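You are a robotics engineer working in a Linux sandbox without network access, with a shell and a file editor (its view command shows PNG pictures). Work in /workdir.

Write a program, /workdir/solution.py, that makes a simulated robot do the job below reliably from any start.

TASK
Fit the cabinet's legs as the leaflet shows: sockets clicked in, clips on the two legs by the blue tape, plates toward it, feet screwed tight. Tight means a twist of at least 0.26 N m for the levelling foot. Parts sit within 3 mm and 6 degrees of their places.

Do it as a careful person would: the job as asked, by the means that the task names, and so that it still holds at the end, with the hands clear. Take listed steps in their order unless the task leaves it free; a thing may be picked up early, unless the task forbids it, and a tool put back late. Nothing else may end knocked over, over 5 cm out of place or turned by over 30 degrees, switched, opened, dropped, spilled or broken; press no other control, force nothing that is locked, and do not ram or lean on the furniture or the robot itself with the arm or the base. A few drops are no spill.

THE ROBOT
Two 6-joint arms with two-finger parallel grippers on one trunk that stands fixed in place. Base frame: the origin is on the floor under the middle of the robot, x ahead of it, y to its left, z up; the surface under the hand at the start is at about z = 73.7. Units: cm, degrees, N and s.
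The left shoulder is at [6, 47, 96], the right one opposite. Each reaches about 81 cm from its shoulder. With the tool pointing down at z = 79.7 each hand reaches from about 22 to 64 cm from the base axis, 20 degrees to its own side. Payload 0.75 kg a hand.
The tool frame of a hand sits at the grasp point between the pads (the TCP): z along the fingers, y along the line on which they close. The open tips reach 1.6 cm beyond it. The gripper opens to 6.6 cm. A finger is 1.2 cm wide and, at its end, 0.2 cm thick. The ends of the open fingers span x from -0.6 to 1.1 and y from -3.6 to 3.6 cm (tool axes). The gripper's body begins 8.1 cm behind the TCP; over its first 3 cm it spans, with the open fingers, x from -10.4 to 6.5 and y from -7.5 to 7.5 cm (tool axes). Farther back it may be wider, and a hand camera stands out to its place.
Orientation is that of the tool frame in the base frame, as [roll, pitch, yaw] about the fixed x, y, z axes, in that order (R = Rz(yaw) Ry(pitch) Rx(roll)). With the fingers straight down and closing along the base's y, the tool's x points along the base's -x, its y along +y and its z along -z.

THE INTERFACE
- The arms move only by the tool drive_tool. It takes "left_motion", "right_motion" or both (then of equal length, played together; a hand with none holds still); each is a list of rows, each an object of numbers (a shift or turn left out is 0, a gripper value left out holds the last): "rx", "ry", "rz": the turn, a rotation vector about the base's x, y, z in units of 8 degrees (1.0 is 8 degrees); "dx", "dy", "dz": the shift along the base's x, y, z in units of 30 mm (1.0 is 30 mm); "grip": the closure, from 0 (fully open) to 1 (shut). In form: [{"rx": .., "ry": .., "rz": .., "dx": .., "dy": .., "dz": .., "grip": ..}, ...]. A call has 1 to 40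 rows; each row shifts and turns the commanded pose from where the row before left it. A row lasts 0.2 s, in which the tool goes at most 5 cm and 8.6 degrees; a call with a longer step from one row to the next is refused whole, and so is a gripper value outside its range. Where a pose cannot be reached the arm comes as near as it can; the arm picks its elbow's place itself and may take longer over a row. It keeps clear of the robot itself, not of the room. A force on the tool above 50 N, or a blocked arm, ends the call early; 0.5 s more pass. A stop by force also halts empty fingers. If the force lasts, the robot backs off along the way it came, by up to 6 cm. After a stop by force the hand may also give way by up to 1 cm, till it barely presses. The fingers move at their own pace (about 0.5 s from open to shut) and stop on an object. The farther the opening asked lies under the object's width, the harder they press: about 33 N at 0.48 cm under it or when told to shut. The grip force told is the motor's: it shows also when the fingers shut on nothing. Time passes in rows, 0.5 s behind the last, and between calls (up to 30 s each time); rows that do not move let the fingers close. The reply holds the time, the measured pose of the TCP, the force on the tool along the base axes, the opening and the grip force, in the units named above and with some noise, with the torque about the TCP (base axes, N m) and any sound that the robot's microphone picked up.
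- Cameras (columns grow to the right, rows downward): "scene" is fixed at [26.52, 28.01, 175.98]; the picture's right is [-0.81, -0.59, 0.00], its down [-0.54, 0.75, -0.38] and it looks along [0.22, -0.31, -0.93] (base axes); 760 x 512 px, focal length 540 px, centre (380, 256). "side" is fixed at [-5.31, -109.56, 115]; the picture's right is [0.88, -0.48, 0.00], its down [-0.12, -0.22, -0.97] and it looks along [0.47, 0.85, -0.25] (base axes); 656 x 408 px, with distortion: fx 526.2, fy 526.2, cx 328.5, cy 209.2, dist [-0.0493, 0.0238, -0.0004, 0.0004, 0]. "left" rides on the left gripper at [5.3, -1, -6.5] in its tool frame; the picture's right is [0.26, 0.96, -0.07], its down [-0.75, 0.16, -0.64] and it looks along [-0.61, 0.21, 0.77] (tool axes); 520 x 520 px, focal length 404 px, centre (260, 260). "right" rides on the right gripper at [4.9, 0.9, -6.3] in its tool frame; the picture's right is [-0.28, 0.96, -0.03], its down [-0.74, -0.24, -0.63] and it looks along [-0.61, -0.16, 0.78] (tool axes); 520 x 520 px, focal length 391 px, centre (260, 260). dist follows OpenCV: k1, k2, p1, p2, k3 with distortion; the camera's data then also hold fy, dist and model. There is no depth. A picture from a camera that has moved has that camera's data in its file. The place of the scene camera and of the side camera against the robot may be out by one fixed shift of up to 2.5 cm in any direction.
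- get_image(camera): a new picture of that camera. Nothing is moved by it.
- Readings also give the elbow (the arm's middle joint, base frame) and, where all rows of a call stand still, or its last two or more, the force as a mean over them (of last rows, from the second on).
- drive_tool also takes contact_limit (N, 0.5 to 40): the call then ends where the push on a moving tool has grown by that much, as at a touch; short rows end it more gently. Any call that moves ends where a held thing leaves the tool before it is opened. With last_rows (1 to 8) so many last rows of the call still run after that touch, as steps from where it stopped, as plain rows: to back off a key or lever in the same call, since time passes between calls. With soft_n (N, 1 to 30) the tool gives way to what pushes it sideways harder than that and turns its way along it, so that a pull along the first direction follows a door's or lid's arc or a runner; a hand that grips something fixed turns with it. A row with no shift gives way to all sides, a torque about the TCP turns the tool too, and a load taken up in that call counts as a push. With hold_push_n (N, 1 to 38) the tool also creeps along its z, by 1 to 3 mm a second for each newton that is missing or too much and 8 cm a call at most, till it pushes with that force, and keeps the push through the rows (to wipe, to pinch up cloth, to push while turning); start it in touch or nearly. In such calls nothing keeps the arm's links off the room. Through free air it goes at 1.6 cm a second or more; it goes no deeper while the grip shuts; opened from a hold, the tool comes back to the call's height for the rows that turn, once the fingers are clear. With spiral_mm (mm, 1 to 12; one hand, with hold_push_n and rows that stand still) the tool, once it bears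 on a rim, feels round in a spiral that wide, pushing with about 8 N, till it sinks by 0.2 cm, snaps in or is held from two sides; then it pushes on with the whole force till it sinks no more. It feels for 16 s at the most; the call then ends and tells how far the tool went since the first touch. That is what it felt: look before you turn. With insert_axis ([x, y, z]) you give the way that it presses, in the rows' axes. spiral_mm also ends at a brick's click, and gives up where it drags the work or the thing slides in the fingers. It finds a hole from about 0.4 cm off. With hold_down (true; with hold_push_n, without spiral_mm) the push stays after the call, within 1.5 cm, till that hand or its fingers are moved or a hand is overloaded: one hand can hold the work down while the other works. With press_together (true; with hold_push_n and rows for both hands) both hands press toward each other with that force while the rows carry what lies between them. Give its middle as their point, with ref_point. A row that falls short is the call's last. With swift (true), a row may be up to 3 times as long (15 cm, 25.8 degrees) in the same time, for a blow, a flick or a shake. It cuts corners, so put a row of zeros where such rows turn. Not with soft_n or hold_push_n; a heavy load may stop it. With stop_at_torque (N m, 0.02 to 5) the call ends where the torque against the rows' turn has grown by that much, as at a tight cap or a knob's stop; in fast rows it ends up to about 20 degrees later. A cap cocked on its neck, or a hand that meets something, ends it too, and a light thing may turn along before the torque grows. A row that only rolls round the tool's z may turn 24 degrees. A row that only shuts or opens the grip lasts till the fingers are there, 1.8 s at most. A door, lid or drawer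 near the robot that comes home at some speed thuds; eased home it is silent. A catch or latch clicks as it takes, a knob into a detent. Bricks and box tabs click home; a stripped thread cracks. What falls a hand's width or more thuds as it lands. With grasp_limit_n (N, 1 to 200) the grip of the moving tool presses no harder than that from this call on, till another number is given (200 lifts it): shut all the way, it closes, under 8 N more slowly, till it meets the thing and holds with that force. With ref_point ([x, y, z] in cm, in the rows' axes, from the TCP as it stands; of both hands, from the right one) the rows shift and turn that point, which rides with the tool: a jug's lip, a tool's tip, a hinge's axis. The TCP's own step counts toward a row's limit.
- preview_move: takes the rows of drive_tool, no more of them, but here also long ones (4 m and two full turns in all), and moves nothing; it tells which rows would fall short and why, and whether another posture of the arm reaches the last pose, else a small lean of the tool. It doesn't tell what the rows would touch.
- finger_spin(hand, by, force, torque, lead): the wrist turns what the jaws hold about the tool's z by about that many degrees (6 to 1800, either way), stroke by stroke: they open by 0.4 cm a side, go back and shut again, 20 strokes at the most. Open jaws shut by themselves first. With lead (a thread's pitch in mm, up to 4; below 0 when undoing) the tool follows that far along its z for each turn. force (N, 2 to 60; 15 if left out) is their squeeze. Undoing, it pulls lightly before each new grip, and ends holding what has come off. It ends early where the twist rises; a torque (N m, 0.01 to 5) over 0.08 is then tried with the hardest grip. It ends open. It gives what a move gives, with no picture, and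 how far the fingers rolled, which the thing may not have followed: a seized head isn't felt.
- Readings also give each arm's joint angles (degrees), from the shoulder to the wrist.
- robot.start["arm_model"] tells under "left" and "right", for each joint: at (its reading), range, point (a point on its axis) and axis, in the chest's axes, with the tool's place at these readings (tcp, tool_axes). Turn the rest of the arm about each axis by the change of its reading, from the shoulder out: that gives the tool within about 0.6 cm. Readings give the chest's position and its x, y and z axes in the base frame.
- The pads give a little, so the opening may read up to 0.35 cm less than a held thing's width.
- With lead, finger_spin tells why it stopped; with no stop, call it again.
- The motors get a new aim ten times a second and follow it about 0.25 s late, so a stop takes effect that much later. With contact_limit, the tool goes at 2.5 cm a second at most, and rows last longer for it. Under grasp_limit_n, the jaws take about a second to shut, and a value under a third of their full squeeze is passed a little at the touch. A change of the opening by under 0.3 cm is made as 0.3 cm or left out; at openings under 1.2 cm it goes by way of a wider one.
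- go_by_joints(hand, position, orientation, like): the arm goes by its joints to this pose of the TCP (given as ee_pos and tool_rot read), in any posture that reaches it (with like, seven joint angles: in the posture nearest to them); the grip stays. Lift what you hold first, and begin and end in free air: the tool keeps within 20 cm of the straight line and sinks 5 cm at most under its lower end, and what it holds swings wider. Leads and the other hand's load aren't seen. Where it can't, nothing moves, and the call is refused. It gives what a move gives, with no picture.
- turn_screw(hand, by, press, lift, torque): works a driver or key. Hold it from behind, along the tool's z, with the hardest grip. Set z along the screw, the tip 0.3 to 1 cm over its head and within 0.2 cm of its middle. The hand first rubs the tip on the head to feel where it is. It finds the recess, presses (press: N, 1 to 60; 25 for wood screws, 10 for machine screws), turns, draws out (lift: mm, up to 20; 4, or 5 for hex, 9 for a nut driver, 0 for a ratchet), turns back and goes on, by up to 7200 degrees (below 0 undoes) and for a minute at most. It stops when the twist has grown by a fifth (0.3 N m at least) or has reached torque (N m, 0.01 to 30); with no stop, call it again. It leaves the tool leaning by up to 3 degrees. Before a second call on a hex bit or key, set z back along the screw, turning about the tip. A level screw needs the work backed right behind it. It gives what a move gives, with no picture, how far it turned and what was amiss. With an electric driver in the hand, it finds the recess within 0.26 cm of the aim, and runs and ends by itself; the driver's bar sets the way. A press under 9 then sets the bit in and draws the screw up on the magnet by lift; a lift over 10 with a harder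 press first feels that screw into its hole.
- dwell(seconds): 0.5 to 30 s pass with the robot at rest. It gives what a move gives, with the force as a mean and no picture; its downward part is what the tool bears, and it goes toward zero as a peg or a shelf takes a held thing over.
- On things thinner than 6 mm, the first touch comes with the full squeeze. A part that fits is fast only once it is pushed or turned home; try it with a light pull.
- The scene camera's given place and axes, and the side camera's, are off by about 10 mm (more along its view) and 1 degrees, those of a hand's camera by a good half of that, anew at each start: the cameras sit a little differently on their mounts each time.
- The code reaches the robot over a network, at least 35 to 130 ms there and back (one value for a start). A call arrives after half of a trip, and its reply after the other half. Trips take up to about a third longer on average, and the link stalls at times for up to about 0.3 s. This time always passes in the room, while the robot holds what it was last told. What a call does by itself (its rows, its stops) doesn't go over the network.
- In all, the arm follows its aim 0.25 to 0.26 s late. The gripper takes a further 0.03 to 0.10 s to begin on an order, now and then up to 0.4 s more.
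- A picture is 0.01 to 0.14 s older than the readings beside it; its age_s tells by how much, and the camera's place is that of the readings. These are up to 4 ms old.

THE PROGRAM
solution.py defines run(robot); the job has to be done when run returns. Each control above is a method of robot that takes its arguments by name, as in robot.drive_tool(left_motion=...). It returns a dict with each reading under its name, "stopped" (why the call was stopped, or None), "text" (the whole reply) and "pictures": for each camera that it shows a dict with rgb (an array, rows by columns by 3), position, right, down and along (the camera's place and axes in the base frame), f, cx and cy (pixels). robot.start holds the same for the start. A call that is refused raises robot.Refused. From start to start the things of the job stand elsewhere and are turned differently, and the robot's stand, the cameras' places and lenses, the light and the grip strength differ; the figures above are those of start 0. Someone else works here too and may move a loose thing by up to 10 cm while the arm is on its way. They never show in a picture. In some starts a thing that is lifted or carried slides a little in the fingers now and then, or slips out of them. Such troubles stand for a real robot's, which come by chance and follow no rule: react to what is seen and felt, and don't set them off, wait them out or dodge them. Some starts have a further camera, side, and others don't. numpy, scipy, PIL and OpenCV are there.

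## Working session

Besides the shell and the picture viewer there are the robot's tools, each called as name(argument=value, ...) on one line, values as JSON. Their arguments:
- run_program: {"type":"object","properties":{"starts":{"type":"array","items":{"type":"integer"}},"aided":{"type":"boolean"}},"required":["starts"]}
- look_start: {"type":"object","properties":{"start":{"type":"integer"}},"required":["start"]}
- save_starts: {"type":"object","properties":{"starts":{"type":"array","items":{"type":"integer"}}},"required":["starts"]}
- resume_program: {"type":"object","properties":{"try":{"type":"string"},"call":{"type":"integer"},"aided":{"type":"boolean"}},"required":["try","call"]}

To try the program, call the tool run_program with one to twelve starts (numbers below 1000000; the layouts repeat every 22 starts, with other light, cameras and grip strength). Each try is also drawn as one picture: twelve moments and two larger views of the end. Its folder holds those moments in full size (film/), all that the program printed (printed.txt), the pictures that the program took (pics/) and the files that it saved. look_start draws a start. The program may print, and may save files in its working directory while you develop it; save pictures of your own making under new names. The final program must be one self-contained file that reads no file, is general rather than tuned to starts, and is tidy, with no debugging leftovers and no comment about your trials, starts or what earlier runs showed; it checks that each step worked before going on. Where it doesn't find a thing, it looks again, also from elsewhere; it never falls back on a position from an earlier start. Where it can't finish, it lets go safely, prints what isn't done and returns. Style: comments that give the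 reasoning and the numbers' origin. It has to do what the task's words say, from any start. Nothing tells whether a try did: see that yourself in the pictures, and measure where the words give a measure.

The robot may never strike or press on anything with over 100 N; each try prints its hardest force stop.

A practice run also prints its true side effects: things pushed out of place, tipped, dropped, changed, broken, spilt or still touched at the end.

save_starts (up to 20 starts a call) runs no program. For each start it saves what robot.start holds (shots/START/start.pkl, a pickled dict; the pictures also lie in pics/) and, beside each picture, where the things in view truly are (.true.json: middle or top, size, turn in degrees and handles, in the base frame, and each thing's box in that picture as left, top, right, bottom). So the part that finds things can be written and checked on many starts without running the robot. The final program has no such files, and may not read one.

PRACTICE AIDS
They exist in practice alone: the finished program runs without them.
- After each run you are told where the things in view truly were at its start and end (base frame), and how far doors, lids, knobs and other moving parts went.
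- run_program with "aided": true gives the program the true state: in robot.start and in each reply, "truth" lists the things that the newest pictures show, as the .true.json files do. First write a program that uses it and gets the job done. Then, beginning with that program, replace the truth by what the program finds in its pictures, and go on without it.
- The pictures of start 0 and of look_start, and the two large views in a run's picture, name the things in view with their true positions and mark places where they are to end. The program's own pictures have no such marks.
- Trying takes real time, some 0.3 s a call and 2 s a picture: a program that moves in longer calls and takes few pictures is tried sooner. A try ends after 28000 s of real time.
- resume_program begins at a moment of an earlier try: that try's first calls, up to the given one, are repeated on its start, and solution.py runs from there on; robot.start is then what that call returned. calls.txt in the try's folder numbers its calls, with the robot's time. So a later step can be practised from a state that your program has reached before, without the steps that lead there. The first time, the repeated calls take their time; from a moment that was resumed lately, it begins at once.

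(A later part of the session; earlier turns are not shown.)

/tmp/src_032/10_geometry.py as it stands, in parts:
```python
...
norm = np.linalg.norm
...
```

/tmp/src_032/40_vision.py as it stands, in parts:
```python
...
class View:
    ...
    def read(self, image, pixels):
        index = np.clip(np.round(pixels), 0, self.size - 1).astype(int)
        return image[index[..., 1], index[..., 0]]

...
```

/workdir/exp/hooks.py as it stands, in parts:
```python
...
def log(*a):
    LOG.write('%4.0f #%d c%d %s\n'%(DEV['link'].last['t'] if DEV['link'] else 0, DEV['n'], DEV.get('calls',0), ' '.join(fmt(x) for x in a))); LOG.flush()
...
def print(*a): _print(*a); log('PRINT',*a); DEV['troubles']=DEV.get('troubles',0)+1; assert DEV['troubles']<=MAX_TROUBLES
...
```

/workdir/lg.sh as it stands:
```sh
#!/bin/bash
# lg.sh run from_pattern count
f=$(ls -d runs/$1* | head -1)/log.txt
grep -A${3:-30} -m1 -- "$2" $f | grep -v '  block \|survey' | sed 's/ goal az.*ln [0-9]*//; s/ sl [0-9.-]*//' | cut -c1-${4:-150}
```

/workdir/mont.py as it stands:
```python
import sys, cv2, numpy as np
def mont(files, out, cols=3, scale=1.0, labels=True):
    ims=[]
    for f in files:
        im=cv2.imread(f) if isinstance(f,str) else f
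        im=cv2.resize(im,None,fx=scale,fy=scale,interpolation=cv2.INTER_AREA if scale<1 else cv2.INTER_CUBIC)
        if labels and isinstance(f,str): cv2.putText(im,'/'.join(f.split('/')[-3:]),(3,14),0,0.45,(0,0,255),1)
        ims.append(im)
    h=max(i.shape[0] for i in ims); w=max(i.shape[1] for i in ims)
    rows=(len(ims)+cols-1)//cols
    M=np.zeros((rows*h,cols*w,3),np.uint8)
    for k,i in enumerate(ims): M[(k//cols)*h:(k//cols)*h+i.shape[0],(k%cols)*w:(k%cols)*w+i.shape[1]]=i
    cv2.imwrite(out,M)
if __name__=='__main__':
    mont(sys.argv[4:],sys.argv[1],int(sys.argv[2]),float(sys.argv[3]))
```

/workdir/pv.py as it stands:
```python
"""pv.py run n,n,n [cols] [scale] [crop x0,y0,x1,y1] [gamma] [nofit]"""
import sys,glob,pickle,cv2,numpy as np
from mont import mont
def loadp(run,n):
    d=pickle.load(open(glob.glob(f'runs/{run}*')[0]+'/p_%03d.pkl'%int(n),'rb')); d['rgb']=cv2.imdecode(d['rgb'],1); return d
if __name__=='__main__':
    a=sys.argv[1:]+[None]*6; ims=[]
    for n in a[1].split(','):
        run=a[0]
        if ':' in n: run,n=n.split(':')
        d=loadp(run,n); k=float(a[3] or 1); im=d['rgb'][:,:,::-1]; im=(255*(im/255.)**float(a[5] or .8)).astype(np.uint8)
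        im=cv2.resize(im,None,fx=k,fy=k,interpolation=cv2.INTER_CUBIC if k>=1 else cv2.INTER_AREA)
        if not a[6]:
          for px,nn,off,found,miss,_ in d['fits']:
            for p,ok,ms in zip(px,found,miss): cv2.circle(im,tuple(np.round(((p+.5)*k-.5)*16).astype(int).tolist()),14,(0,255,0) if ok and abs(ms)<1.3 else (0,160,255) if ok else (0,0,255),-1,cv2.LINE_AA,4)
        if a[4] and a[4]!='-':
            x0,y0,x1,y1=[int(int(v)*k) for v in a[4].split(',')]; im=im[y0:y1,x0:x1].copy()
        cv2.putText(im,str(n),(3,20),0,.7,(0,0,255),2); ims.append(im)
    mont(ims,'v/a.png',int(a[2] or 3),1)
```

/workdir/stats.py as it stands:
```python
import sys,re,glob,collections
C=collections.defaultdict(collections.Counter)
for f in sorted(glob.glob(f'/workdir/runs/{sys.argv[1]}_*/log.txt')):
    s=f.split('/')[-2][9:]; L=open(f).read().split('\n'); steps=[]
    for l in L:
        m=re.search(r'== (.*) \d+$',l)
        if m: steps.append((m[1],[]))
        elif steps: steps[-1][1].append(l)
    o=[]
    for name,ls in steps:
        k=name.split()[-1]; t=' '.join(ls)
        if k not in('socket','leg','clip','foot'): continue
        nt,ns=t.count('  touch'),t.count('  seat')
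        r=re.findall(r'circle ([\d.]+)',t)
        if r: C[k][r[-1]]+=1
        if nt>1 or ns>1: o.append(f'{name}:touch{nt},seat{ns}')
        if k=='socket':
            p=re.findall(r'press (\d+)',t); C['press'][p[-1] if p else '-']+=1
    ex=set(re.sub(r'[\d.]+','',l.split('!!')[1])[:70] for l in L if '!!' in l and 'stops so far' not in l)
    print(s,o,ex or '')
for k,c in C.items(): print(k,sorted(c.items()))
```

run_program(starts=[264,267,269,272,275,276,278,280,283,284,300,305])

```text
start 264: the program ran to its end; ended at 1495 s after 826 calls; force stops 0; side effects: none; picture: runs/032_start264/film.png
truly, at the start (base frame, cm): cabinet floor panel middle [55.0, 3.6, 74.5], turned -70.0 degrees; cabinet leg middle [34.9, -31.0, 78.4], turned 90.0 degrees; kick board clip middle [44.6, 37.3, 74.5], turned -89.0 degrees; cabinet leg middle [42.6, -31.3, 78.4], turned 88.0 degrees; kick board clip middle [46.3, 27.2, 74.5], turned -111.0 degrees; cabinet leg middle [50.3, -31.5, 78.4], turned 88.0 degrees; cabinet leg middle [58.0, -31.8, 78.4], turned 88.0 degrees; leg socket middle [60.4, 39.2, 76.1], turned -77.0 degrees; levelling foot middle [34.6, -38.6, 75.6], turned -67.0 degrees; leg socket middle [62.3, 31.1, 76.1], turned -77.0 degrees; levelling foot middle [42.3, -38.9, 75.6], turned -47.0 degrees; leg socket middle [68.5, 41.1, 76.1], turned -77.0 degrees; levelling foot middle [50.0, -39.1, 75.6], turned -81.0 degrees; leg socket middle [70.4, 33.0, 76.1], turned -77.0 degrees; levelling foot middle [57.7, -39.4, 75.6], turned 53.0 degrees; leg block middle [46.3, -35.3, 74.7], turned -92.0 degrees
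truly, at the end (base frame, cm): cabinet floor panel middle [54.8, -0.2, 74.5], turned -93.0 degrees; cabinet leg middle [62.4, -13.1, 80.5], turned 87.0 degrees; kick board clip middle [46.7, 12.7, 78.7], turned -92.0 degrees; cabinet leg middle [45.8, -12.2, 80.5], turned 87.0 degrees; kick board clip middle [45.3, -12.1, 78.7], turned -96.0 degrees; cabinet leg middle [47.1, 12.8, 80.5], turned 87.0 degrees; cabinet leg middle [63.8, 11.9, 80.5], turned 177.0 degrees; leg socket middle [47.2, 12.8, 76.1], turned -93.0 degrees; levelling foot middle [63.8, 11.9, 84.8], turned 138.0 degrees; leg socket middle [63.9, 11.9, 76.1], turned -93.0 degrees; levelling foot middle [47.1, 12.8, 84.8], turned 160.0 degrees; leg socket middle [62.5, -13.2, 76.1], turned -93.0 degrees; levelling foot middle [62.4, -13.1, 84.8], turned 92.0 degrees; leg socket middle [45.8, -12.3, 76.1], turned -93.0 degrees; levelling foot middle [45.8, -12.2, 84.8], turned -118.0 degrees; leg block middle [46.3, -35.3, 74.7], turned -92.0 degrees
All legs are fitted.

start 267: the program ran to its end; ended at 1815 s after 1004 calls; force stops 0; side effects: none; picture: runs/032_start267/film.png
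truly, at the start (base frame, cm): cabinet floor panel middle [53.7, 11.2, 75.7], turned -83.0 degrees; cabinet leg middle [42.7, -16.8, 79.5], turned 74.0 degrees; kick board clip middle [42.5, 54.7, 75.7], turned -74.0 degrees; cabinet leg middle [50.0, -19.0, 79.5], turned -18.0 degrees; kick board clip middle [42.2, 38.9, 75.7], turned -156.0 degrees; cabinet leg middle [57.4, -21.1, 79.5], turned -111.0 degrees; cabinet leg middle [64.8, -23.2, 79.5], turned -110.0 degrees; leg socket middle [55.1, 47.7, 77.2], turned -66.0 degrees; levelling foot middle [40.6, -24.1, 76.8], turned -145.0 degrees; leg socket middle [58.4, 40.1, 77.2], turned -66.0 degrees; levelling foot middle [47.9, -26.2, 76.8], turned -30.0 degrees; leg socket middle [62.7, 51.1, 77.2], turned -66.0 degrees; levelling foot middle [55.3, -28.4, 76.8], turned -93.0 degrees; leg socket middle [66.0, 43.4, 77.2], turned -66.0 degrees; levelling foot middle [62.7, -30.5, 76.8], turned -152.0 degrees; leg block middle [52.6, -23.7, 75.9], turned -106.0 degrees
truly, at the end (base frame, cm): cabinet floor panel middle [54.5, 11.1, 75.7], turned -107.0 degrees; cabinet leg middle [58.8, -3.2, 81.6], turned 73.0 degrees; kick board clip middle [49.8, 25.5, 79.8], turned -104.0 degrees; cabinet leg middle [42.9, 1.5, 81.6], turned -17.0 degrees; kick board clip middle [42.6, 1.6, 79.8], turned -106.0 degrees; cabinet leg middle [50.2, 25.5, 81.7], turned -107.0 degrees; cabinet leg middle [66.0, 20.6, 81.6], turned -17.0 degrees; leg socket middle [66.0, 20.6, 77.2], turned -107.0 degrees; levelling foot middle [58.8, -3.2, 85.9], turned -54.0 degrees; leg socket middle [50.1, 25.5, 77.2], turned -107.0 degrees; levelling foot middle [42.9, 1.5, 85.9], turned 53.0 degrees; leg socket middle [58.8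, -3.3, 77.2], turned -107.0 degrees; levelling foot middle [50.2, 25.5, 85.9], turned 13.0 degrees; leg socket middle [42.9, 1.6, 77.2], turned -107.0 degrees; levelling foot middle [66.0, 20.6, 85.9], turned -24.0 degrees; socket block middle [60.5, 45.6, 75.7], turned -67.0 degrees
All legs are fitted.

start 269: the program ran to its end; ended at 1909 s after 1187 calls; force stops 0; side effects: none; picture: runs/032_start269/film.png
truly, at the start (base frame, cm): cabinet floor panel middle [53.0, 11.2, 74.0], turned -110.0 degrees; cabinet leg middle [37.6, -22.7, 78.1], turned -81.0 degrees; kick board clip middle [41.3, 50.2, 74.0], turned -63.0 degrees; cabinet leg middle [45.6, -21.6, 78.1], turned 98.0 degrees; kick board clip middle [39.6, 36.9, 74.0], turned -133.0 degrees; cabinet leg middle [53.6, -20.5, 78.1], turned -169.0 degrees; cabinet leg middle [61.7, -19.4, 78.1], turned 4.0 degrees; leg socket middle [51.5, 48.8, 75.6], turned -97.0 degrees; levelling foot middle [38.7, -30.6, 75.2], turned 55.0 degrees; leg socket middle [50.4, 40.1, 75.6], turned -97.0 degrees; levelling foot middle [46.7, -29.5, 75.2], turned 7.0 degrees; leg socket middle [60.2, 47.7, 75.6], turned -97.0 degrees; levelling foot middle [54.7, -28.4, 75.2], turned -145.0 degrees; leg socket middle [59.1, 39.0, 75.6], turned -97.0 degrees; levelling foot middle [62.8, -27.3, 75.2], turned 95.0 degrees; leg block middle [50.2, -25.1, 74.2], turned -82.0 degrees
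truly, at the end (base frame, cm): cabinet floor panel middle [51.2, 7.1, 74.0], turned -110.0 degrees; cabinet leg middle [55.0, -8.2, 80.3], turned -110.0 degrees; kick board clip middle [46.9, 22.6, 78.4], turned -110.0 degrees; cabinet leg middle [47.3, 22.5, 80.3], turned 160.0 degrees; kick board clip middle [38.1, -2.1, 78.4], turned -112.0 degrees; cabinet leg middle [38.5, -2.3, 80.3], turned -110.0 degrees; cabinet leg middle [63.9, 16.5, 80.3], turned 70.0 degrees; leg socket middle [38.5, -2.3, 75.6], turned -110.0 degrees; levelling foot middle [38.5, -2.3, 84.8], turned 161.0 degrees; leg socket middle [47.4, 22.5, 75.6], turned -110.0 degrees; levelling foot middle [63.9, 16.5, 84.8], turned 131.0 degrees; leg socket middle [55.1, -8.2, 75.6], turned -110.0 degrees; levelling foot middle [47.3, 22.5, 84.8], turned -41.0 degrees; leg socket middle [63.9, 16.6, 75.6], turned -110.0 degrees; levelling foot middle [55.0, -8.2, 84.8], turned -155.0 degrees; socket block middle [55.3, 43.9, 74.0], turned -97.0 degrees
All legs are fitted.

start 272: the program ran to its end; ended at 2153 s after 1257 calls; force stops 0; side effects: none; picture: runs/032_start272/film.png
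truly, at the start (base frame, cm): cabinet floor panel middle [60.3, 5.5, 75.3], turned -86.0 degrees; cabinet leg middle [45.5, -28.9, 79.4], turned 0.0 degrees; kick board clip middle [48.0, 41.1, 75.3], turned -71.0 degrees; cabinet leg middle [53.6, -28.9, 79.4], turned 90.0 degrees; kick board clip middle [42.2, 33.4, 75.3], turned -108.0 degrees; cabinet leg middle [61.7, -28.9, 79.4], turned 90.0 degrees; cabinet leg middle [69.8, -28.9, 79.4], turned 90.0 degrees; leg socket middle [55.8, 43.0, 76.9], turned -86.0 degrees; levelling foot middle [45.5, -37.0, 76.5], turned 132.0 degrees; leg socket middle [56.4, 34.3, 76.9], turned -86.0 degrees; levelling foot middle [53.6, -36.9, 76.5], turned -129.0 degrees; leg socket middle [64.5, 43.7, 76.9], turned -86.0 degrees; levelling foot middle [61.7, -36.9, 76.5], turned 121.0 degrees; leg socket middle [65.2, 34.9, 76.9], turned -86.0 degrees; levelling foot middle [69.8, -36.9, 76.5], turned 124.0 degrees
truly, at the end (base frame, cm): cabinet floor panel middle [61.0, 1.4, 75.3], turned -90.0 degrees; cabinet leg middle [52.1, 14.5, 81.6], turned 0.0 degrees; kick board clip middle [51.8, -11.7, 79.7], turned -92.0 degrees; cabinet leg middle [69.8, -11.7, 81.6], turned 90.0 degrees; kick board clip middle [51.7, 14.4, 79.7], turned -88.0 degrees; cabinet leg middle [52.2, -11.9, 81.6], turned 90.0 degrees; cabinet leg middle [69.7, 14.6, 81.6], turned 90.0 degrees; leg socket middle [69.7, 14.6, 76.9], turned -90.0 degrees; levelling foot middle [69.8, -11.7, 86.1], turned -123.0 degrees; leg socket middle [52.1, 14.5, 76.9], turned -90.0 degrees; levelling foot middle [52.2, -11.9, 86.1], turned -7.0 degrees; leg socket middle [52.2, -11.9, 76.9], turned -90.0 degrees; levelling foot middle [52.1, 14.5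, 86.1], turned -101.0 degrees; leg socket middle [69.8, -11.8, 76.9], turned -90.0 degrees; levelling foot middle [69.7, 14.6, 86.1], turned -86.0 degrees; leg block middle [57.7, -33.3, 75.5], turned -90.0 degrees
front right socket: the socket doesn't go in
front right socket: the socket doesn't go in
front right socket: the fingers missed the socket
front right leg: the leg can't be made out in the fingers
front right clip: the clip can't be made out in the fingers
All legs are fitted.

start 275: the program ran to its end; ended at 1635 s after 930 calls; force stops 0; side effects: none; picture: runs/032_start275/film.png
truly, at the start (base frame, cm): cabinet floor panel middle [50.8, 7.5, 74.8], turned -103.0 degrees; cabinet leg middle [40.1, -27.2, 79.2], turned 98.0 degrees; kick board clip middle [31.6, 45.1, 74.8], turned -54.0 degrees; cabinet leg middle [48.9, -26.0, 79.2], turned 98.0 degrees; kick board clip middle [35.3, 32.9, 74.8], turned -87.0 degrees; cabinet leg middle [57.7, -24.8, 79.2], turned -173.0 degrees; cabinet leg middle [66.4, -23.5, 79.2], turned 94.0 degrees; leg socket middle [47.6, 49.6, 76.5], turned 77.0 degrees; levelling foot middle [41.4, -35.8, 76.0], turned 48.0 degrees; leg socket middle [45.4, 40.2, 76.5], turned 77.0 degrees; levelling foot middle [50.1, -34.6, 76.0], turned -104.0 degrees; leg socket middle [57.0, 47.3, 76.5], turned 77.0 degrees; levelling foot middle [58.9, -33.4, 76.0], turned 81.0 degrees; leg socket middle [54.7, 38.0, 76.5], turned 77.0 degrees; levelling foot middle [67.6, -32.2, 76.0], turned 1.0 degrees; leg block middle [53.9, -29.8, 75.0], turned -82.0 degrees
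truly, at the end (base frame, cm): cabinet floor panel middle [51.4, 8.0, 74.8], turned -84.0 degrees; cabinet leg middle [62.5, -5.2, 81.6], turned 96.0 degrees; kick board clip middle [43.1, -7.4, 79.5], turned -82.0 degrees; cabinet leg middle [43.5, -7.3, 81.6], turned 96.0 degrees; kick board clip middle [39.8, 21.1, 79.5], turned -81.0 degrees; cabinet leg middle [40.2, 21.2, 81.6], turned -174.0 degrees; cabinet leg middle [59.3, 23.4, 81.6], turned 96.0 degrees; leg socket middle [43.5, -7.4, 76.5], turned 96.0 degrees; levelling foot middle [43.5, -7.3, 86.5], turned -155.0 degrees; leg socket middle [59.3, 23.4, 76.5], turned 96.0 degrees; levelling foot middle [40.2, 21.2, 86.5], turned 87.0 degrees; leg socket middle [62.5, -5.2, 76.5], turned -84.0 degrees; levelling foot middle [62.5, -5.2, 86.5], turned -109.0 degrees; leg socket middle [40.3, 21.3, 76.5], turned 96.0 degrees; levelling foot middle [59.3, 23.4, 86.5], turned -147.0 degrees; socket block middle [51.0, 43.8, 74.8], turned -103.0 degrees
front right clip: no loose clip is to be seen
All legs are fitted.

start 276: the program ran to its end; ended at 1507 s after 839 calls; force stops 0; side effects: none; picture: runs/032_start276/film.png
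truly, at the start (base frame, cm): cabinet floor panel middle [51.4, 6.5, 74.0], turned -91.0 degrees; cabinet leg middle [40.2, -25.4, 78.0], turned 96.0 degrees; kick board clip middle [35.5, 42.4, 74.0], turned -36.0 degrees; cabinet leg middle [48.1, -24.6, 78.0], turned 96.0 degrees; kick board clip middle [34.7, 35.0, 74.0], turned -109.0 degrees; cabinet leg middle [56.0, -23.7, 78.0], turned 3.0 degrees; cabinet leg middle [63.8, -22.9, 78.0], turned 96.0 degrees; leg socket middle [52.8, 49.2, 75.6], turned -109.0 degrees; levelling foot middle [41.0, -33.2, 75.2], turned -88.0 degrees; leg socket middle [50.0, 41.1, 75.6], turned -109.0 degrees; levelling foot middle [48.9, -32.3, 75.2], turned -85.0 degrees; leg socket middle [60.9, 46.4, 75.6], turned -109.0 degrees; levelling foot middle [56.8, -31.5, 75.2], turned -169.0 degrees; leg socket middle [58.1, 38.3, 75.6], turned -109.0 degrees; levelling foot middle [64.6, -30.7, 75.2], turned 170.0 degrees; leg block middle [52.4, -28.1, 74.2], turned -84.0 degrees
truly, at the end (base frame, cm): cabinet floor panel middle [50.4, 2.7, 74.0], turned -103.0 degrees; cabinet leg middle [55.9, -11.7, 80.2], turned 77.0 degrees; kick board clip middle [44.3, 17.3, 78.3], turned -101.0 degrees; cabinet leg middle [44.8, 17.2, 80.2], turned 167.0 degrees; kick board clip middle [38.7, -7.8, 78.3], turned -104.0 degrees; cabinet leg middle [39.1, -7.9, 80.2], turned 77.0 degrees; cabinet leg middle [61.6, 13.4, 80.2], turned 167.0 degrees; leg socket middle [39.2, -8.0, 75.6], turned -103.0 degrees; levelling foot middle [39.1, -7.9, 84.6], turned 62.0 degrees; leg socket middle [61.6, 13.5, 75.6], turned -103.0 degrees; levelling foot middle [55.9, -11.7, 84.6], turned 46.0 degrees; leg socket middle [55.9, -11.8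, 75.6], turned -103.0 degrees; levelling foot middle [44.8, 17.2, 84.6], turned 61.0 degrees; leg socket middle [44.8, 17.2, 75.6], turned -103.0 degrees; levelling foot middle [61.6, 13.4, 84.6], turned -22.0 degrees; socket block middle [55.7, 43.6, 74.0], turned -106.0 degrees
All legs are fitted.

start 278: the program ran to its end; ended at 1600 s after 935 calls; force stops 0; side effects: none; picture: runs/032_start278/film.png
truly, at the start (base frame, cm): cabinet floor panel middle [49.5, 10.9, 74.7], turned -96.0 degrees; cabinet leg middle [46.2, -16.9, 78.7], turned 67.0 degrees; kick board clip middle [37.3, 45.3, 74.7], turned -84.0 degrees; cabinet leg middle [53.6, -20.0, 78.7], turned 67.0 degrees; kick board clip middle [43.7, 40.0, 74.7], turned -119.0 degrees; cabinet leg middle [61.1, -23.1, 78.7], turned 71.0 degrees; cabinet leg middle [68.5, -26.1, 78.7], turned 154.0 degrees; leg socket middle [59.8, 52.1, 76.3], turned -100.0 degrees; levelling foot middle [43.2, -24.2, 75.9], turned 95.0 degrees; leg socket middle [58.3, 43.5, 76.3], turned -100.0 degrees; levelling foot middle [50.6, -27.3, 75.9], turned -125.0 degrees; leg socket middle [68.4, 50.6, 76.3], turned -100.0 degrees; levelling foot middle [58.0, -30.4, 75.9], turned -128.0 degrees; leg socket middle [66.9, 42.0, 76.3], turned -100.0 degrees; levelling foot middle [65.4, -33.5, 75.9], turned 111.0 degrees
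truly, at the end (base frame, cm): cabinet floor panel middle [52.3, 6.4, 74.7], turned -108.0 degrees; cabinet leg middle [56.5, -8.8, 81.0], turned 71.0 degrees; kick board clip middle [47.6, 21.6, 79.1], turned -109.0 degrees; cabinet leg middle [40.0, -3.3, 81.0], turned 71.0 degrees; kick board clip middle [39.5, -3.2, 79.1], turned -106.0 degrees; cabinet leg middle [48.1, 21.5, 81.0], turned 162.0 degrees; cabinet leg middle [64.6, 16.1, 81.0], turned 162.0 degrees; leg socket middle [64.7, 16.1, 76.3], turned -108.0 degrees; levelling foot middle [40.0, -3.3, 85.4], turned -164.0 degrees; leg socket middle [48.1, 21.5, 76.3], turned -108.0 degrees; levelling foot middle [48.1, 21.5, 85.4], turned -21.0 degrees; leg socket middle [40.0, -3.4, 76.3], turned -108.0 degrees; levelling foot middle [56.5, -8.8, 85.4], turned -44.0 degrees; leg socket middle [56.5, -8.8, 76.3], turned -108.0 degrees; levelling foot middle [64.6, 16.1, 85.4], turned -126.0 degrees
putting the panel back: the panel doesn't go all the way back
putting the panel back: the panel doesn't go all the way back
All legs are fitted.

start 280: the program ran to its end; ended at 1671 s after 898 calls; force stops 0; side effects: none; picture: runs/032_start280/film.png
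truly, at the start (base frame, cm): cabinet floor panel middle [53.2, 5.4, 74.0], turned -69.0 degrees; cabinet leg middle [38.4, -27.3, 78.4], turned 100.0 degrees; kick board clip middle [41.0, 46.1, 74.0], turned -84.0 degrees; cabinet leg middle [47.0, -25.8, 78.4], turned 100.0 degrees; kick board clip middle [40.2, 33.7, 74.0], turned -78.0 degrees; cabinet leg middle [55.7, -24.3, 78.4], turned -83.0 degrees; cabinet leg middle [64.3, -22.8, 78.4], turned -75.0 degrees; leg socket middle [49.2, 47.4, 75.7], turned 96.0 degrees; levelling foot middle [39.9, -35.9, 75.3], turned -129.0 degrees; leg socket middle [50.3, 38.0, 75.7], turned 96.0 degrees; levelling foot middle [48.5, -34.4, 75.3], turned -82.0 degrees; leg socket middle [58.7, 48.5, 75.7], turned 96.0 degrees; levelling foot middle [57.2, -32.8, 75.3], turned -171.0 degrees; leg socket middle [59.7, 39.0, 75.7], turned 96.0 degrees; levelling foot middle [65.8, -31.3, 75.3], turned 82.0 degrees; leg block middle [52.1, -29.4, 74.2], turned -80.0 degrees
truly, at the end (base frame, cm): cabinet floor panel middle [51.8, 3.9, 74.0], turned -88.0 degrees; cabinet leg middle [61.8, -10.0, 80.8], turned 92.0 degrees; kick board clip middle [41.2, 18.0, 78.8], turned -87.0 degrees; cabinet leg middle [42.7, -10.7, 80.8], turned 92.0 degrees; kick board clip middle [42.2, -10.7, 78.8], turned -88.0 degrees; cabinet leg middle [41.6, 17.9, 80.8], turned 2.0 degrees; cabinet leg middle [60.7, 18.6, 80.8], turned 2.0 degrees; leg socket middle [61.8, -10.0, 75.7], turned 92.0 degrees; levelling foot middle [61.8, -10.0, 85.7], turned 170.0 degrees; leg socket middle [41.7, 17.9, 75.7], turned 92.0 degrees; levelling foot middle [41.6, 17.9, 85.7], turned -100.0 degrees; leg socket middle [42.8, -10.7, 75.7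], turned 92.0 degrees; levelling foot middle [42.7, -10.7, 85.7], turned 156.0 degrees; leg socket middle [60.7, 18.6, 75.7], turned 92.0 degrees; levelling foot middle [60.7, 18.6, 85.7], turned 73.0 degrees; socket block middle [54.3, 43.2, 74.0], turned -84.0 degrees
All legs are fitted.

start 283: the program ran to its end; ended at 1735 s after 1011 calls; force stops 0; side effects: none; picture: runs/032_start283/film.png
truly, at the start (base frame, cm): cabinet floor panel middle [53.3, 12.1, 74.9], turned -97.0 degrees; cabinet leg middle [40.3, -24.9, 79.0], turned -74.0 degrees; kick board clip middle [36.2, 47.9, 74.9], turned -76.0 degrees; cabinet leg middle [48.4, -22.9, 79.0], turned 104.0 degrees; kick board clip middle [37.1, 37.1, 74.9], turned -82.0 degrees; cabinet leg middle [56.5, -20.9, 79.0], turned 11.0 degrees; cabinet leg middle [64.5, -18.9, 79.0], turned 101.0 degrees; leg socket middle [45.2, 52.2, 76.5], turned 112.0 degrees; levelling foot middle [42.2, -32.9, 76.1], turned -167.0 degrees; leg socket middle [48.7, 43.8, 76.5], turned 110.0 degrees; levelling foot middle [50.3, -30.9, 76.1], turned 94.0 degrees; leg socket middle [53.6, 55.6, 76.5], turned 112.0 degrees; levelling foot middle [58.4, -28.9, 76.1], turned -125.0 degrees; leg socket middle [57.0, 47.3, 76.5], turned 112.0 degrees; levelling foot middle [66.5, -26.9, 76.1], turned 159.0 degrees; leg block middle [53.4, -26.0, 75.1], turned -76.0 degrees
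truly, at the end (base frame, cm): cabinet floor panel middle [52.3, 10.8, 74.9], turned -92.0 degrees; cabinet leg middle [60.9, -3.0, 81.3], turned -92.0 degrees; kick board clip middle [43.1, 24.7, 79.4], turned -93.0 degrees; cabinet leg middle [42.9, -2.5, 81.3], turned 88.0 degrees; kick board clip middle [42.4, -2.4, 79.4], turned -89.0 degrees; cabinet leg middle [43.6, 24.7, 81.3], turned 88.0 degrees; cabinet leg middle [61.7, 24.1, 81.3], turned 88.0 degrees; leg socket middle [61.7, 24.1, 76.5], turned 88.0 degrees; levelling foot middle [43.6, 24.7, 85.9], turned -156.0 degrees; leg socket middle [42.9, -2.5, 76.5], turned 88.0 degrees; levelling foot middle [60.9, -3.0, 85.9], turned 31.0 degrees; leg socket middle [60.9, -3.0, 76.5], turned 88.0 degrees; levelling foot middle [42.9, -2.5, 85.9], turned -164.0 degrees; leg socket middle [43.6, 24.6, 76.5], turned 88.0 degrees; levelling foot middle [61.7, 24.1, 85.9], turned 136.0 degrees; socket block middle [51.1, 49.8, 74.9], turned -68.0 degrees
All legs are fitted.

start 284: the program ran to its end; ended at 1669 s after 953 calls; force stops 0; side effects: none; picture: runs/032_start284/film.png
truly, at the start (base frame, cm): cabinet floor panel middle [55.8, 5.8, 74.5], turned -126.0 degrees; cabinet leg middle [45.6, -30.3, 78.4], turned 78.0 degrees; kick board clip middle [44.5, 36.5, 74.5], turned -95.0 degrees; cabinet leg middle [53.3, -32.2, 78.4], turned -18.0 degrees; kick board clip middle [45.7, 29.4, 74.5], turned -110.0 degrees; cabinet leg middle [60.9, -34.1, 78.4], turned -103.0 degrees; cabinet leg middle [68.6, -36.0, 78.4], turned 76.0 degrees; leg socket middle [65.5, 42.4, 76.0], turned -130.0 degrees; levelling foot middle [43.7, -37.9, 75.6], turned -134.0 degrees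; leg socket middle [60.0, 35.8, 76.0], turned -130.0 degrees; levelling foot middle [51.4, -39.8, 75.6], turned -83.0 degrees; leg socket middle [72.1, 36.9, 76.0], turned -130.0 degrees; levelling foot middle [59.0, -41.7, 75.6], turned -142.0 degrees; leg socket middle [66.5, 30.3, 76.0], turned -130.0 degrees; levelling foot middle [66.7, -43.6, 75.6], turned 109.0 degrees; leg block middle [56.1, -37.0, 74.6], turned -104.0 degrees
truly, at the end (base frame, cm): cabinet floor panel middle [55.5, 6.0, 74.5], turned -100.0 degrees; cabinet leg middle [61.7, -8.2, 80.6], turned 80.0 degrees; kick board clip middle [44.6, -5.2, 78.7], turned -98.0 degrees; cabinet leg middle [44.9, -5.2, 80.6], turned -10.0 degrees; kick board clip middle [49.1, 20.3, 78.7], turned -100.0 degrees; cabinet leg middle [49.4, 20.2, 80.6], turned -10.0 degrees; cabinet leg middle [66.2, 17.1, 80.6], turned 80.0 degrees; leg socket middle [66.3, 17.2, 76.0], turned -100.0 degrees; levelling foot middle [44.9, -5.2, 85.0], turned -17.0 degrees; leg socket middle [49.4, 20.2, 76.0], turned -100.0 degrees; levelling foot middle [61.7, -8.2, 85.0], turned 13.0 degrees; leg socket middle [44.8, -5.2, 76.0], turned -100.0 degrees; levelling foot middle [49.4, 20.2, 85.0], turned -25.0 degrees; leg socket middle [61.7, -8.2, 76.0], turned -100.0 degrees; levelling foot middle [66.2, 17.1, 85.0], turned -114.0 degrees; leg block middle [56.2, -36.9, 74.6], turned -104.0 degrees
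All legs are fitted.

start 300: the program ran to its end; ended at 1596 s after 929 calls; force stops 0; side effects: none; picture: runs/032_start300/film.png
truly, at the start (base frame, cm): cabinet floor panel middle [49.5, 10.9, 74.7], turned -96.0 degrees; cabinet leg middle [46.2, -16.9, 78.7], turned 67.0 degrees; kick board clip middle [37.3, 45.3, 74.7], turned -84.0 degrees; cabinet leg middle [53.6, -20.0, 78.7], turned 67.0 degrees; kick board clip middle [43.7, 40.0, 74.7], turned -119.0 degrees; cabinet leg middle [61.1, -23.1, 78.7], turned 71.0 degrees; cabinet leg middle [68.5, -26.1, 78.7], turned 154.0 degrees; leg socket middle [59.8, 52.1, 76.3], turned -100.0 degrees; levelling foot middle [43.2, -24.2, 75.9], turned 95.0 degrees; leg socket middle [58.3, 43.5, 76.3], turned -100.0 degrees; levelling foot middle [50.6, -27.3, 75.9], turned -125.0 degrees; leg socket middle [68.4, 50.6, 76.3], turned -100.0 degrees; levelling foot middle [58.0, -30.4, 75.9], turned -128.0 degrees; leg socket middle [66.9, 42.0, 76.3], turned -100.0 degrees; levelling foot middle [65.4, -33.5, 75.9], turned 111.0 degrees
truly, at the end (base frame, cm): cabinet floor panel middle [51.5, 6.7, 74.7], turned -107.0 degrees; cabinet leg middle [56.1, -8.3, 81.0], turned 73.0 degrees; kick board clip middle [46.4, 21.8, 79.1], turned -108.0 degrees; cabinet leg middle [39.4, -3.4, 81.0], turned 72.0 degrees; kick board clip middle [39.0, -3.2, 79.1], turned -106.0 degrees; cabinet leg middle [46.9, 21.7, 81.0], turned 163.0 degrees; cabinet leg middle [63.6, 16.7, 81.0], turned 163.0 degrees; leg socket middle [63.6, 16.7, 76.3], turned -107.0 degrees; levelling foot middle [39.4, -3.4, 85.4], turned -163.0 degrees; leg socket middle [46.9, 21.7, 76.3], turned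 -107.0 degrees; levelling foot middle [46.9, 21.7, 85.4], turned -27.0 degrees; leg socket middle [39.5, -3.4, 76.3], turned -107.0 degrees; levelling foot middle [56.1, -8.3, 85.4], turned -42.0 degrees; leg socket middle [56.2, -8.4, 76.3], turned -107.0 degrees; levelling foot middle [63.6, 16.7, 85.4], turned -125.0 degrees
All legs are fitted.

start 305: the program ran to its end; ended at 1737 s after 936 calls; force stops 0; side effects: none; picture: runs/032_start305/film.png
truly, at the start (base frame, cm): cabinet floor panel middle [53.3, 12.1, 74.9], turned -97.0 degrees; cabinet leg middle [40.3, -24.9, 79.0], turned -74.0 degrees; kick board clip middle [36.2, 47.9, 74.9], turned -76.0 degrees; cabinet leg middle [48.4, -22.9, 79.0], turned 104.0 degrees; kick board clip middle [37.1, 37.1, 74.9], turned -82.0 degrees; cabinet leg middle [56.5, -20.9, 79.0], turned 11.0 degrees; cabinet leg middle [64.5, -18.9, 79.0], turned 101.0 degrees; leg socket middle [45.2, 52.2, 76.5], turned 112.0 degrees; levelling foot middle [42.2, -32.9, 76.1], turned -167.0 degrees; leg socket middle [48.7, 43.8, 76.5], turned 110.0 degrees; levelling foot middle [50.3, -30.9, 76.1], turned 94.0 degrees; leg socket middle [53.6, 55.6, 76.5], turned 112.0 degrees; levelling foot middle [58.4, -28.9, 76.1], turned -125.0 degrees; leg socket middle [57.0, 47.3, 76.5], turned 112.0 degrees; levelling foot middle [66.5, -26.9, 76.1], turned 159.0 degrees
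truly, at the end (base frame, cm): cabinet floor panel middle [53.6, 12.8, 74.9], turned -92.0 degrees; cabinet leg middle [62.0, -1.1, 81.3], turned -92.0 degrees; kick board clip middle [44.9, 26.8, 79.4], turned -92.0 degrees; cabinet leg middle [43.9, -0.3, 81.3], turned 88.0 degrees; kick board clip middle [43.5, -0.2, 79.4], turned -92.0 degrees; cabinet leg middle [45.2, 26.8, 81.3], turned 88.0 degrees; cabinet leg middle [63.2, 26.0, 81.3], turned 88.0 degrees; leg socket middle [63.2, 26.0, 76.5], turned 88.0 degrees; levelling foot middle [45.2, 26.8, 85.9], turned 116.0 degrees; leg socket middle [44.0, -0.4, 76.5], turned 88.0 degrees; levelling foot middle [62.0, -1.1, 85.9], turned 45.0 degrees; leg socket middle [62.0, -1.1, 76.5], turned 88.0 degrees; levelling foot middle [43.9, -0.3, 85.9], turned -164.0 degrees; leg socket middle [45.2, 26.8, 76.5], turned 88.0 degrees; levelling foot middle [63.2, 26.0, 85.9], turned 138.0 degrees; socket block middle [51.0, 49.7, 74.9], turned -68.0 degrees
All legs are fitted.
```

```bash
cd /workdir; cat > verify.py <<'E'
"""panel offsets from the logs"""
import sys,re,glob,numpy as np
for D in sorted(glob.glob(f'/workdir/runs/{sys.argv[1]}_*')):
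    L=open(D+'/log.txt').read()
    P=[(np.array([float(x) for x in m[0].split()]),float(m[1])) for m in re.findall(r'survey \S+ \S+ panel\[(.*?)\] y(\S+)',L)]
    s=int(D.split('start')[1])
    print(s,s%22,'off %.1f turn %.0f'%(np.linalg.norm(P[-1][0]-P[0][0]),P[-1][1]-P[0][1]), re.findall(r'shove (\d+ [\d.]+)',L), re.findall(r'slide .* ([\d.]+)\n',L))
E
python3 verify.py 032; python3 stats.py 032; grep "slide\|slid \|shove\|survey" runs/032_start278/log.txt | cut -c1-125;  ./lg.sh 032_start272 "== front right socket" 200 135 | grep -v "circle 0.[0-2]\|sight" | head -60
```

```text
264 0 off 3.8 turn -24 ['90 14.50'] ['55.91']
267 3 off 0.8 turn -25 ['90 10.50', '180 5.50'] ['60.73']
269 5 off 4.4 turn 0 ['90 7.00'] ['59.86']
272 8 off 4.2 turn -4 ['90 14.50'] ['61.55']
275 11 off 0.8 turn 19 ['90 13.50', '180 4.50'] ['56.00']
276 12 off 3.9 turn -12 ['90 11.00'] ['56.07']
278 14 off 5.4 turn -12 ['90 8.00'] ['60.52']
280 16 off 2.1 turn -19 ['90 6.00', '180 3.00', '90 6.50'] ['57.93']
283 19 off 1.7 turn 6 ['90 3.00', '180 9.50', '90 10.00'] ['55.39']
284 20 off 0.3 turn 26 ['90 13.50', '180 9.50'] ['59.58']
300 14 off 4.7 turn -11 ['90 8.50'] ['59.76']
305 19 off 0.8 turn 5 ['90 3.00', '180 10.00', '90 12.00'] ['55.51']
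264 [] 
267 [] 
269 ['front right clip:touch2,seat1'] 
272 ['front right socket:touch3,seat0', 'front right socket:touch3,seat0'] 
275 [] 
276 [] 
278 [] 
280 ['front left clip:touch0,seat2'] 
283 ['front left clip:touch0,seat2', 'front right clip:touch0,seat3'] 
284 ['front left clip:touch0,seat2'] 
300 [] 
305 ['front left clip:touch0,seat2'] 
socket [('0.00', 39), ('0.08', 9), ('0.32', 2)]
press [('-', 5), ('18', 20), ('23', 16), ('28', 7), ('33', 3)]
leg [('0.00', 29), ('0.08', 18), ('0.16', 1)]
clip [('0.00', 23), ('0.08', 1)]
foot [('0.00', 46), ('0.08', 2)]
  84 #22 c48 survey 31.40 6.40 panel[49.48 10.84 75.59] y-96 t0.0 socket block[63.34 47.03 75.57] y80 t0.0 leg block[55.86 -2
 200 #31 c125 survey 31.40 6.40 panel[49.18 10.63 75.59] y-96 t0.0 socket block[63.43 47.02 75.56] y80 t0.0 leg block[55.87 -
 200 #31 c125 slide [49.18 10.63 75.59 -0.00 -0.00 -95.69] [45.48 9.84 75.59 -0.00 -0.00 -107.61] 60.52
 229 #33 c143   slid [-0.06 0.11 0.00 0.00 0.00 0.21] l[41.23 24.96 78.17] az -32 ln 0 sl 17.7 Fz 0 Tz 0.06 gap 3.89 r[33.46 
1533 #82 c898 survey 31.40 6.40 panel[44.26 9.18 75.59] y-108 t0.0 socket block[63.55 47.00 75.57] y80 t0.0 leg block[55.87 -
1533 #82 c898   shove 90 8.00 left (0, 0)
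1558 #83 c904   shoved l[38.51 11.24 75.99] az -18 ln 0 sl 11.0 Fz 4 Tz 0.09 gap 6.58 off[0.59 0.02 0.09] goal az -18 ln 0
1565 #84 c908 survey 31.40 6.40 panel[52.33 6.31 75.59] y-108 t0.0 socket block[63.54 46.99 75.58] y80 t0.0 leg block[55.87 -
1574 #85 c917 survey 31.40 6.40 panel[52.33 6.31 75.59] y-108 t0.0 socket block[63.54 46.99 75.59] y80 t0.0 leg block[55.87 -
1574 #86 c918 survey 31.40 6.40 panel[52.33 6.31 75.59] y-108 t0.0 socket block[63.54 46.99 75.59] y80 t0.0 leg block[55.87 -
1586 #87 c929 survey 31.40 6.40 panel[52.33 6.31 75.59] y-108 t0.0 socket block[63.54 46.98 75.60] y80 t0.0 leg block[55.87 -
 127 #25 c73 == front right socket 0
 129 #26 c75   look 12.50 [-0.25 0.02 0.03] socket[65.28 34.62 76.30] y94 t0.4
 136 #26 c82   round l[64.96 34.73 78.95] az -10 ln 24 Fz -1 Tz -0.04 gap 6.12 off[0.07 0.04 0.07]
 141 #26 c85   lifted socket True l[64.95 34.75 81.45] az -10 ln 24 Fz -5 Tz 0.04 gap 3.91 off[0.00 -0.00 -0.00]
 145 #26 c86   freed socket l[65.01 34.71 81.43] az -10 ln 24 Fz -1 Tz -0.07 gap 3.91 off[0.06 -0.04 -0.02]
 151 #27 c88   load sup 0.97/142 [0.02 -0.00 -0.00 -0.08 0.21 -0.60] socket[47.31 -4.29 79.99] y63 t0.9
 151 #27 c88   panel sup 1.00/25 [0.10 0.06 0.00 0.00 -0.00 -0.11] panel[60.56 5.16 76.29] y-86 t0.0
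 156 #27 c91   down l[50.87 -0.18 80.12] az -40 ln 24 Fz 8 Tz 0.00 gap 3.91 off[0.06 -0.10 0.00]
 167 #28 c97   look 12.50 [0.08 -0.10 0.02] socket[51.21 -0.49 77.48] y63 t0.2
 171 #28 c99   round r[50.88 -0.75 80.02] az 30 ln 24 Fz 4 Tz 0.07 gap 6.12 off[0.01 -0.06 -0.04]
 176 #28 c102   lifted socket False r[50.98 -0.54 82.73] az 30 ln 25 Fz -5 Tz -0.04 gap 3.91 off[-0.01 0.13 0.16]
 179 #29 c104   load sup 1.00/143 [0.17 -0.25 0.05 0.26 0.14 -0.08] socket[54.13 -12.62 83.61] y94 t0.1
 179 #29 c104   panel sup 0.83/144 [0.11 0.05 0.01 0.06 0.05 0.11] panel[60.61 5.06 76.30] y-86 t0.1
 186 #29 c110   touch r[52.28 -8.91 80.06] az 61 ln 24 Fz 2 Tz 0.04 gap 3.91 off[-0.01 0.07 0.07]
 206 #29 c119   circle 0.32 r[52.30 -9.12 80.04] az 60 ln 24 Fz 17 Tz -0.04 gap 3.91 off[0.01 -0.14 0.05]
 211 #30 c123   load sup 0.99/144 [-0.00 -0.00 0.01 -0.00 0.11 -0.04] socket[55.95 -14.14 83.14] y93 t0.5
 211 #30 c123   panel sup 0.76/110 [0.19 0.02 0.02 0.09 -0.01 -0.05] panel[60.64 4.87 76.31] y-86 t0.1
 220 #30 c132   touch r[52.40 -9.13 80.07] az 61 ln 25 Fz 2 Tz 0.07 gap 3.91 off[0.09 0.02 0.07]
 241 #30 c141   circle 0.32 r[52.32 -9.20 80.00] az 61 ln 25 Fz 18 Tz -0.01 gap 3.91 off[0.01 -0.05 0.01]
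 248 #31 c145   load sup 0.83/144 [0.00 0.00 0.01 0.09 -0.00 -0.04] socket[52.59 -8.80 80.32] y94 t0.2
 248 #31 c145   panel sup 0.94/31 [-0.27 -0.15 0.03 -0.06 -0.09 -0.13] panel[60.48 5.14 76.31] y-86 t0.1
 256 #31 c152   touch r[52.21 -8.22 80.06] az -30 ln 24 Fz 2 Tz 0.00 gap 3.91 off[-0.08 -0.04 0.03]
 276 #31 c161   circle 0.32 r[52.29 -8.12 80.00] az -29 ln 25 Fz 19 Tz 0.02 gap 3.91 off[-0.00 0.06 -0.02]
 280 #31 c163 PRINT front right socket: the socket doesn't go in
 280 #31 c163 == front right socket 1
 304 #33 c174   load sup 0.97/143 [-0.00 -0.00 0.02 0.09 0.23 -0.11] socket[53.03 -8.75 82.93] y169 t0.4
 304 #33 c174   panel sup 1.00/100 [-0.07 0.10 0.04 0.08 -0.04 -0.12] panel[60.59 5.33 76.33] y-86 t0.1
 310 #33 c178   down r[50.85 -2.89 80.01] az 46 ln 25 Fz 5 Tz -0.04 gap 3.91 off[0.11 -0.02 0.06]
 317 #34 c183   look 12.50 [0.09 0.15 0.01] socket[51.43 -2.60 77.47] y168 t0.2
 321 #34 c185   round r[51.21 -2.86 80.12] az 60 ln 20 Fz 3 Tz -0.04 gap 6.12 off[-0.06 0.01 0.07]
 325 #34 c188   lifted socket False r[51.16 -3.00 82.40] az 60 ln 20 Fz -5 Tz 0.07 gap 3.95 off[-0.07 -0.10 -0.19]
 328 #35 c190   load sup 0.96/142 [0.03 -0.25 0.01 0.12 -0.15 -3.47] socket[49.86 -8.07 83.02] y90 t0.3
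 328 #35 c190   panel sup 1.00/46 [0.18 -0.16 0.01 -0.00 -0.04 0.13] panel[60.44 5.14 76.30] y-86 t0.0
 338 #35 c200   touch r[52.28 -8.33 80.14] az -11 ln 20 Fz 0 Tz 0.04 gap 3.91 off[0.07 -0.02 0.06]
 358 #35 c209   circle 0.32 r[52.23 -8.32 80.04] az -11 ln 20 Fz 16 Tz 0.03 gap 3.91 off[0.01 -0.01 -0.03]
 364 #36 c213   load sup 0.99/141 [0.00 -0.00 0.01 0.31 0.14 -0.28] socket[50.00 -5.16 85.91] y94 t0.2
 364 #36 c213   panel sup 1.00/47 [-0.04 0.02 0.01 0.09 -0.03 0.06] panel[60.45 5.18 76.30] y-86 t0.1
 374 #36 c223   touch r[52.13 -8.37 80.12] az -11 ln 20 Fz 1 Tz 0.03 gap 3.91 off[-0.10 -0.09 0.08]
 394 #36 c232   circle 0.32 r[52.21 -8.14 80.05] az -10 ln 20 Fz 17 Tz -0.03 gap 3.91 off[-0.02 0.13 0.01]
 401 #37 c236   load sup 0.96/139 [-0.01 0.00 0.02 0.22 -0.14 -0.43] socket[57.42 -12.46 83.14] y-86 t0.2
 401 #37 c236   panel sup 0.79/174 [0.17 0.14 0.04 0.02 0.23 0.14] panel[60.60 5.02 76.32] y-86 t0.2
 410 #37 c245   touch r[52.50 -8.96 80.10] az 80 ln 20 Fz 1 Tz 0.07 gap 3.91 off[0.06 0.15 0.10]
 431 #37 c254   circle 0.32 r[52.40 -9.16 80.05] az 80 ln 20 Fz 16 Tz 0.02 gap 3.91 off[-0.03 -0.05 0.05]
 434 #37 c256 PRINT front right socket: the socket doesn't go in
 434 #37 c256 == front right socket 2
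 460 #39 c268   load sup 1.00/138 [0.00 -0.00 0.01 0.06 0.14 -0.22] socket[51.49 -10.98 85.48] y-116 t0.4
 460 #39 c268   panel sup 1.00/132 [-0.08 0.05 0.07 0.01 -0.15 0.04] panel[60.53 5.34 76.35] y-86 t0.2
 465 #39 c272   down r[50.82 -2.85 80.04] az 49 ln 20 Fz 4 Tz 0.01 gap 3.91 off[0.05 -0.01 0.04]
 471 #40 c277   look 12.50 [-0.60 0.81 0.03] socket[50.67 -1.91 77.49] y-115 t27.2
 471 #40 c277   righting socket[50.67 -1.91 77.49] y-115 t27.2 4.19 left
 480 #41 c280   look 12.50 [-0.05 0.03 0.00] socket[50.62 -1.89 77.50] y-116 t27.2
 486 #41 c285   round l[50.13 -1.66 78.37] az -25 ln 32 Fz 4 Tz -0.03 gap 6.12 off[0.04 -0.02 -0.10]
 491 #41 c288   lifted socket False l[50.04 -1.61 80.74] az -26 ln 32 Fz -6 Tz 0.08 gap 5.13 off[-0.15 0.10 -0.12]
 493 #42 c290   load sup 0.94/120 [-0.00 -0.00 0.12 -0.07 0.05 0.35] socket[46.74 5.54 88.36] y-131 t0.4
 493 #42 c290   panel sup 1.00/101 sup 0.96/24 [0.05 0.00 0.01 0.01 -0.05 -0.13] panel[60.54 5.29 76.29] y-86 t0.1
 500 #42 c295   down l[50.52 9.64 78.48] az -41 ln 5 Fz 6 Tz 0.08 gap 5.13 off[0.13 0.02 0.01]
 511 #43 c301   look 12.50 [0.17 -0.01 0.01] socket[50.74 9.57 77.47] y-131 t0.2
 519 #43 c307   round r[50.20 9.10 79.64] az 40 ln 44 Fz 3 Tz -0.04 gap 6.12 off[-0.03 -0.05 -0.24]
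 522 #43 c309 PRINT front right socket: the fingers missed the socket
 522 #43 c309 == front right socket 3
```

```bash
cd /workdir && python3 pv.py 032_start272 29,30,37 3 0.85; ./lg.sh 032_start272 "== front right socket 3" 14 135 | grep -v sight; grep -B5 "made out" runs/032_start272/log.txt | cut -c1-140
```

```text
 522 #43 c309 == front right socket 3
 542 #45 c321   look 12.50 [-0.12 0.03 0.05] socket[64.63 43.43 76.27] y94 t0.3
 549 #45 c327   round l[64.24 43.48 78.79] az 0 ln 24 Fz -0 Tz 0.02 gap 6.12 off[0.00 0.05 -0.06]
 554 #45 c330   lifted socket True l[64.16 43.48 81.08] az -0 ln 24 Fz -5 Tz 0.05 gap 3.95 off[-0.12 0.06 -0.18]
 558 #45 c331   freed socket l[63.99 43.55 80.96] az -0 ln 24 Fz -3 Tz -0.09 gap 3.95 off[-0.29 0.13 -0.30]
 565 #46 c333   load sup 0.91/139 [0.06 -0.01 0.02 0.07 0.01 0.02] socket[45.76 -3.50 86.32] y64 t0.3
 565 #46 c333   panel sup 1.00/33 [-0.02 0.03 0.01 0.05 -0.02 -0.03] panel[60.55 5.27 76.29] y-86 t0.1
 570 #46 c336   down l[50.72 -0.07 79.91] az -30 ln 24 Fz 6 Tz 0.05 gap 3.91 off[0.02 -0.01 0.00]
 581 #47 c342   look 12.50 [0.09 -0.11 0.03] socket[51.20 -0.42 77.49] y67 t0.2
 586 #47 c345   round r[50.85 -0.57 79.96] az 30 ln 24 Fz -2 Tz 0.05 gap 6.12 off[-0.01 0.04 -0.11]
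 791 #62 c489   look 12.50 [0.14 -0.09 0.07] leg[61.93 -29.14 76.65] y90 t0.5
 795 #62 c491   round r[61.89 -29.15 80.91] az 30 ln 12 sl 4.5 Fz 4 Tz 0.02 gap 5.17 off[-0.01 0.01 -0.02] goal az 30 ln 12
 799 #62 c494   lifted leg True r[61.75 -29.12 83.26] az 30 ln 11 sl 4.2 Fz -5 Tz 0.04 gap 2.96 off[0.00 0.02 -0.07] goal az 30 ln 11
 803 #62 c495   freed leg r[61.79 -29.10 83.24] az 30 ln 11 sl 4.0 Fz 0 Tz -0.10 gap 2.96 off[0.05 0.03 -0.10] goal az 30 ln 11
 809 #63 c497   load sup 0.56/98 [0.04 -0.05 -0.04 -2.13 -0.10 -2.38] leg[39.98 -8.09 83.66] y89 t2.0
 809 #63 c497 PRINT front right leg: the leg can't be made out in the fingers
--
1132 #84 c710   sight sup 0.91/266 0.75 0
1132 #84 c710   look 12.50 [0.07 -0.10 -0.15] clip[36.96 0.81 76.14] y-87 t0.9
1137 #84 c715   round r[37.00 0.78 78.07] az 20 ln 0 sl 2.4 Fz -2 Tz -0.03 gap 6.08 off[0.02 -0.04 -0.16] goal az 20 ln 0
1142 #84 c718   lifted clip False r[37.10 0.94 80.75] az 20 ln 1 sl 2.3 Fz -6 Tz -0.05 gap 3.84 off[0.03 0.05 0.16] goal az 20 ln 1
1146 #85 c720   load sup 0.50/232 [0.06 -0.10 -0.01 -4.04 0.29 -1.88] clip[40.02 -17.30 92.53] y-91 t3.9
1146 #85 c720 PRINT front right clip: the clip can't be made out in the fingers
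```

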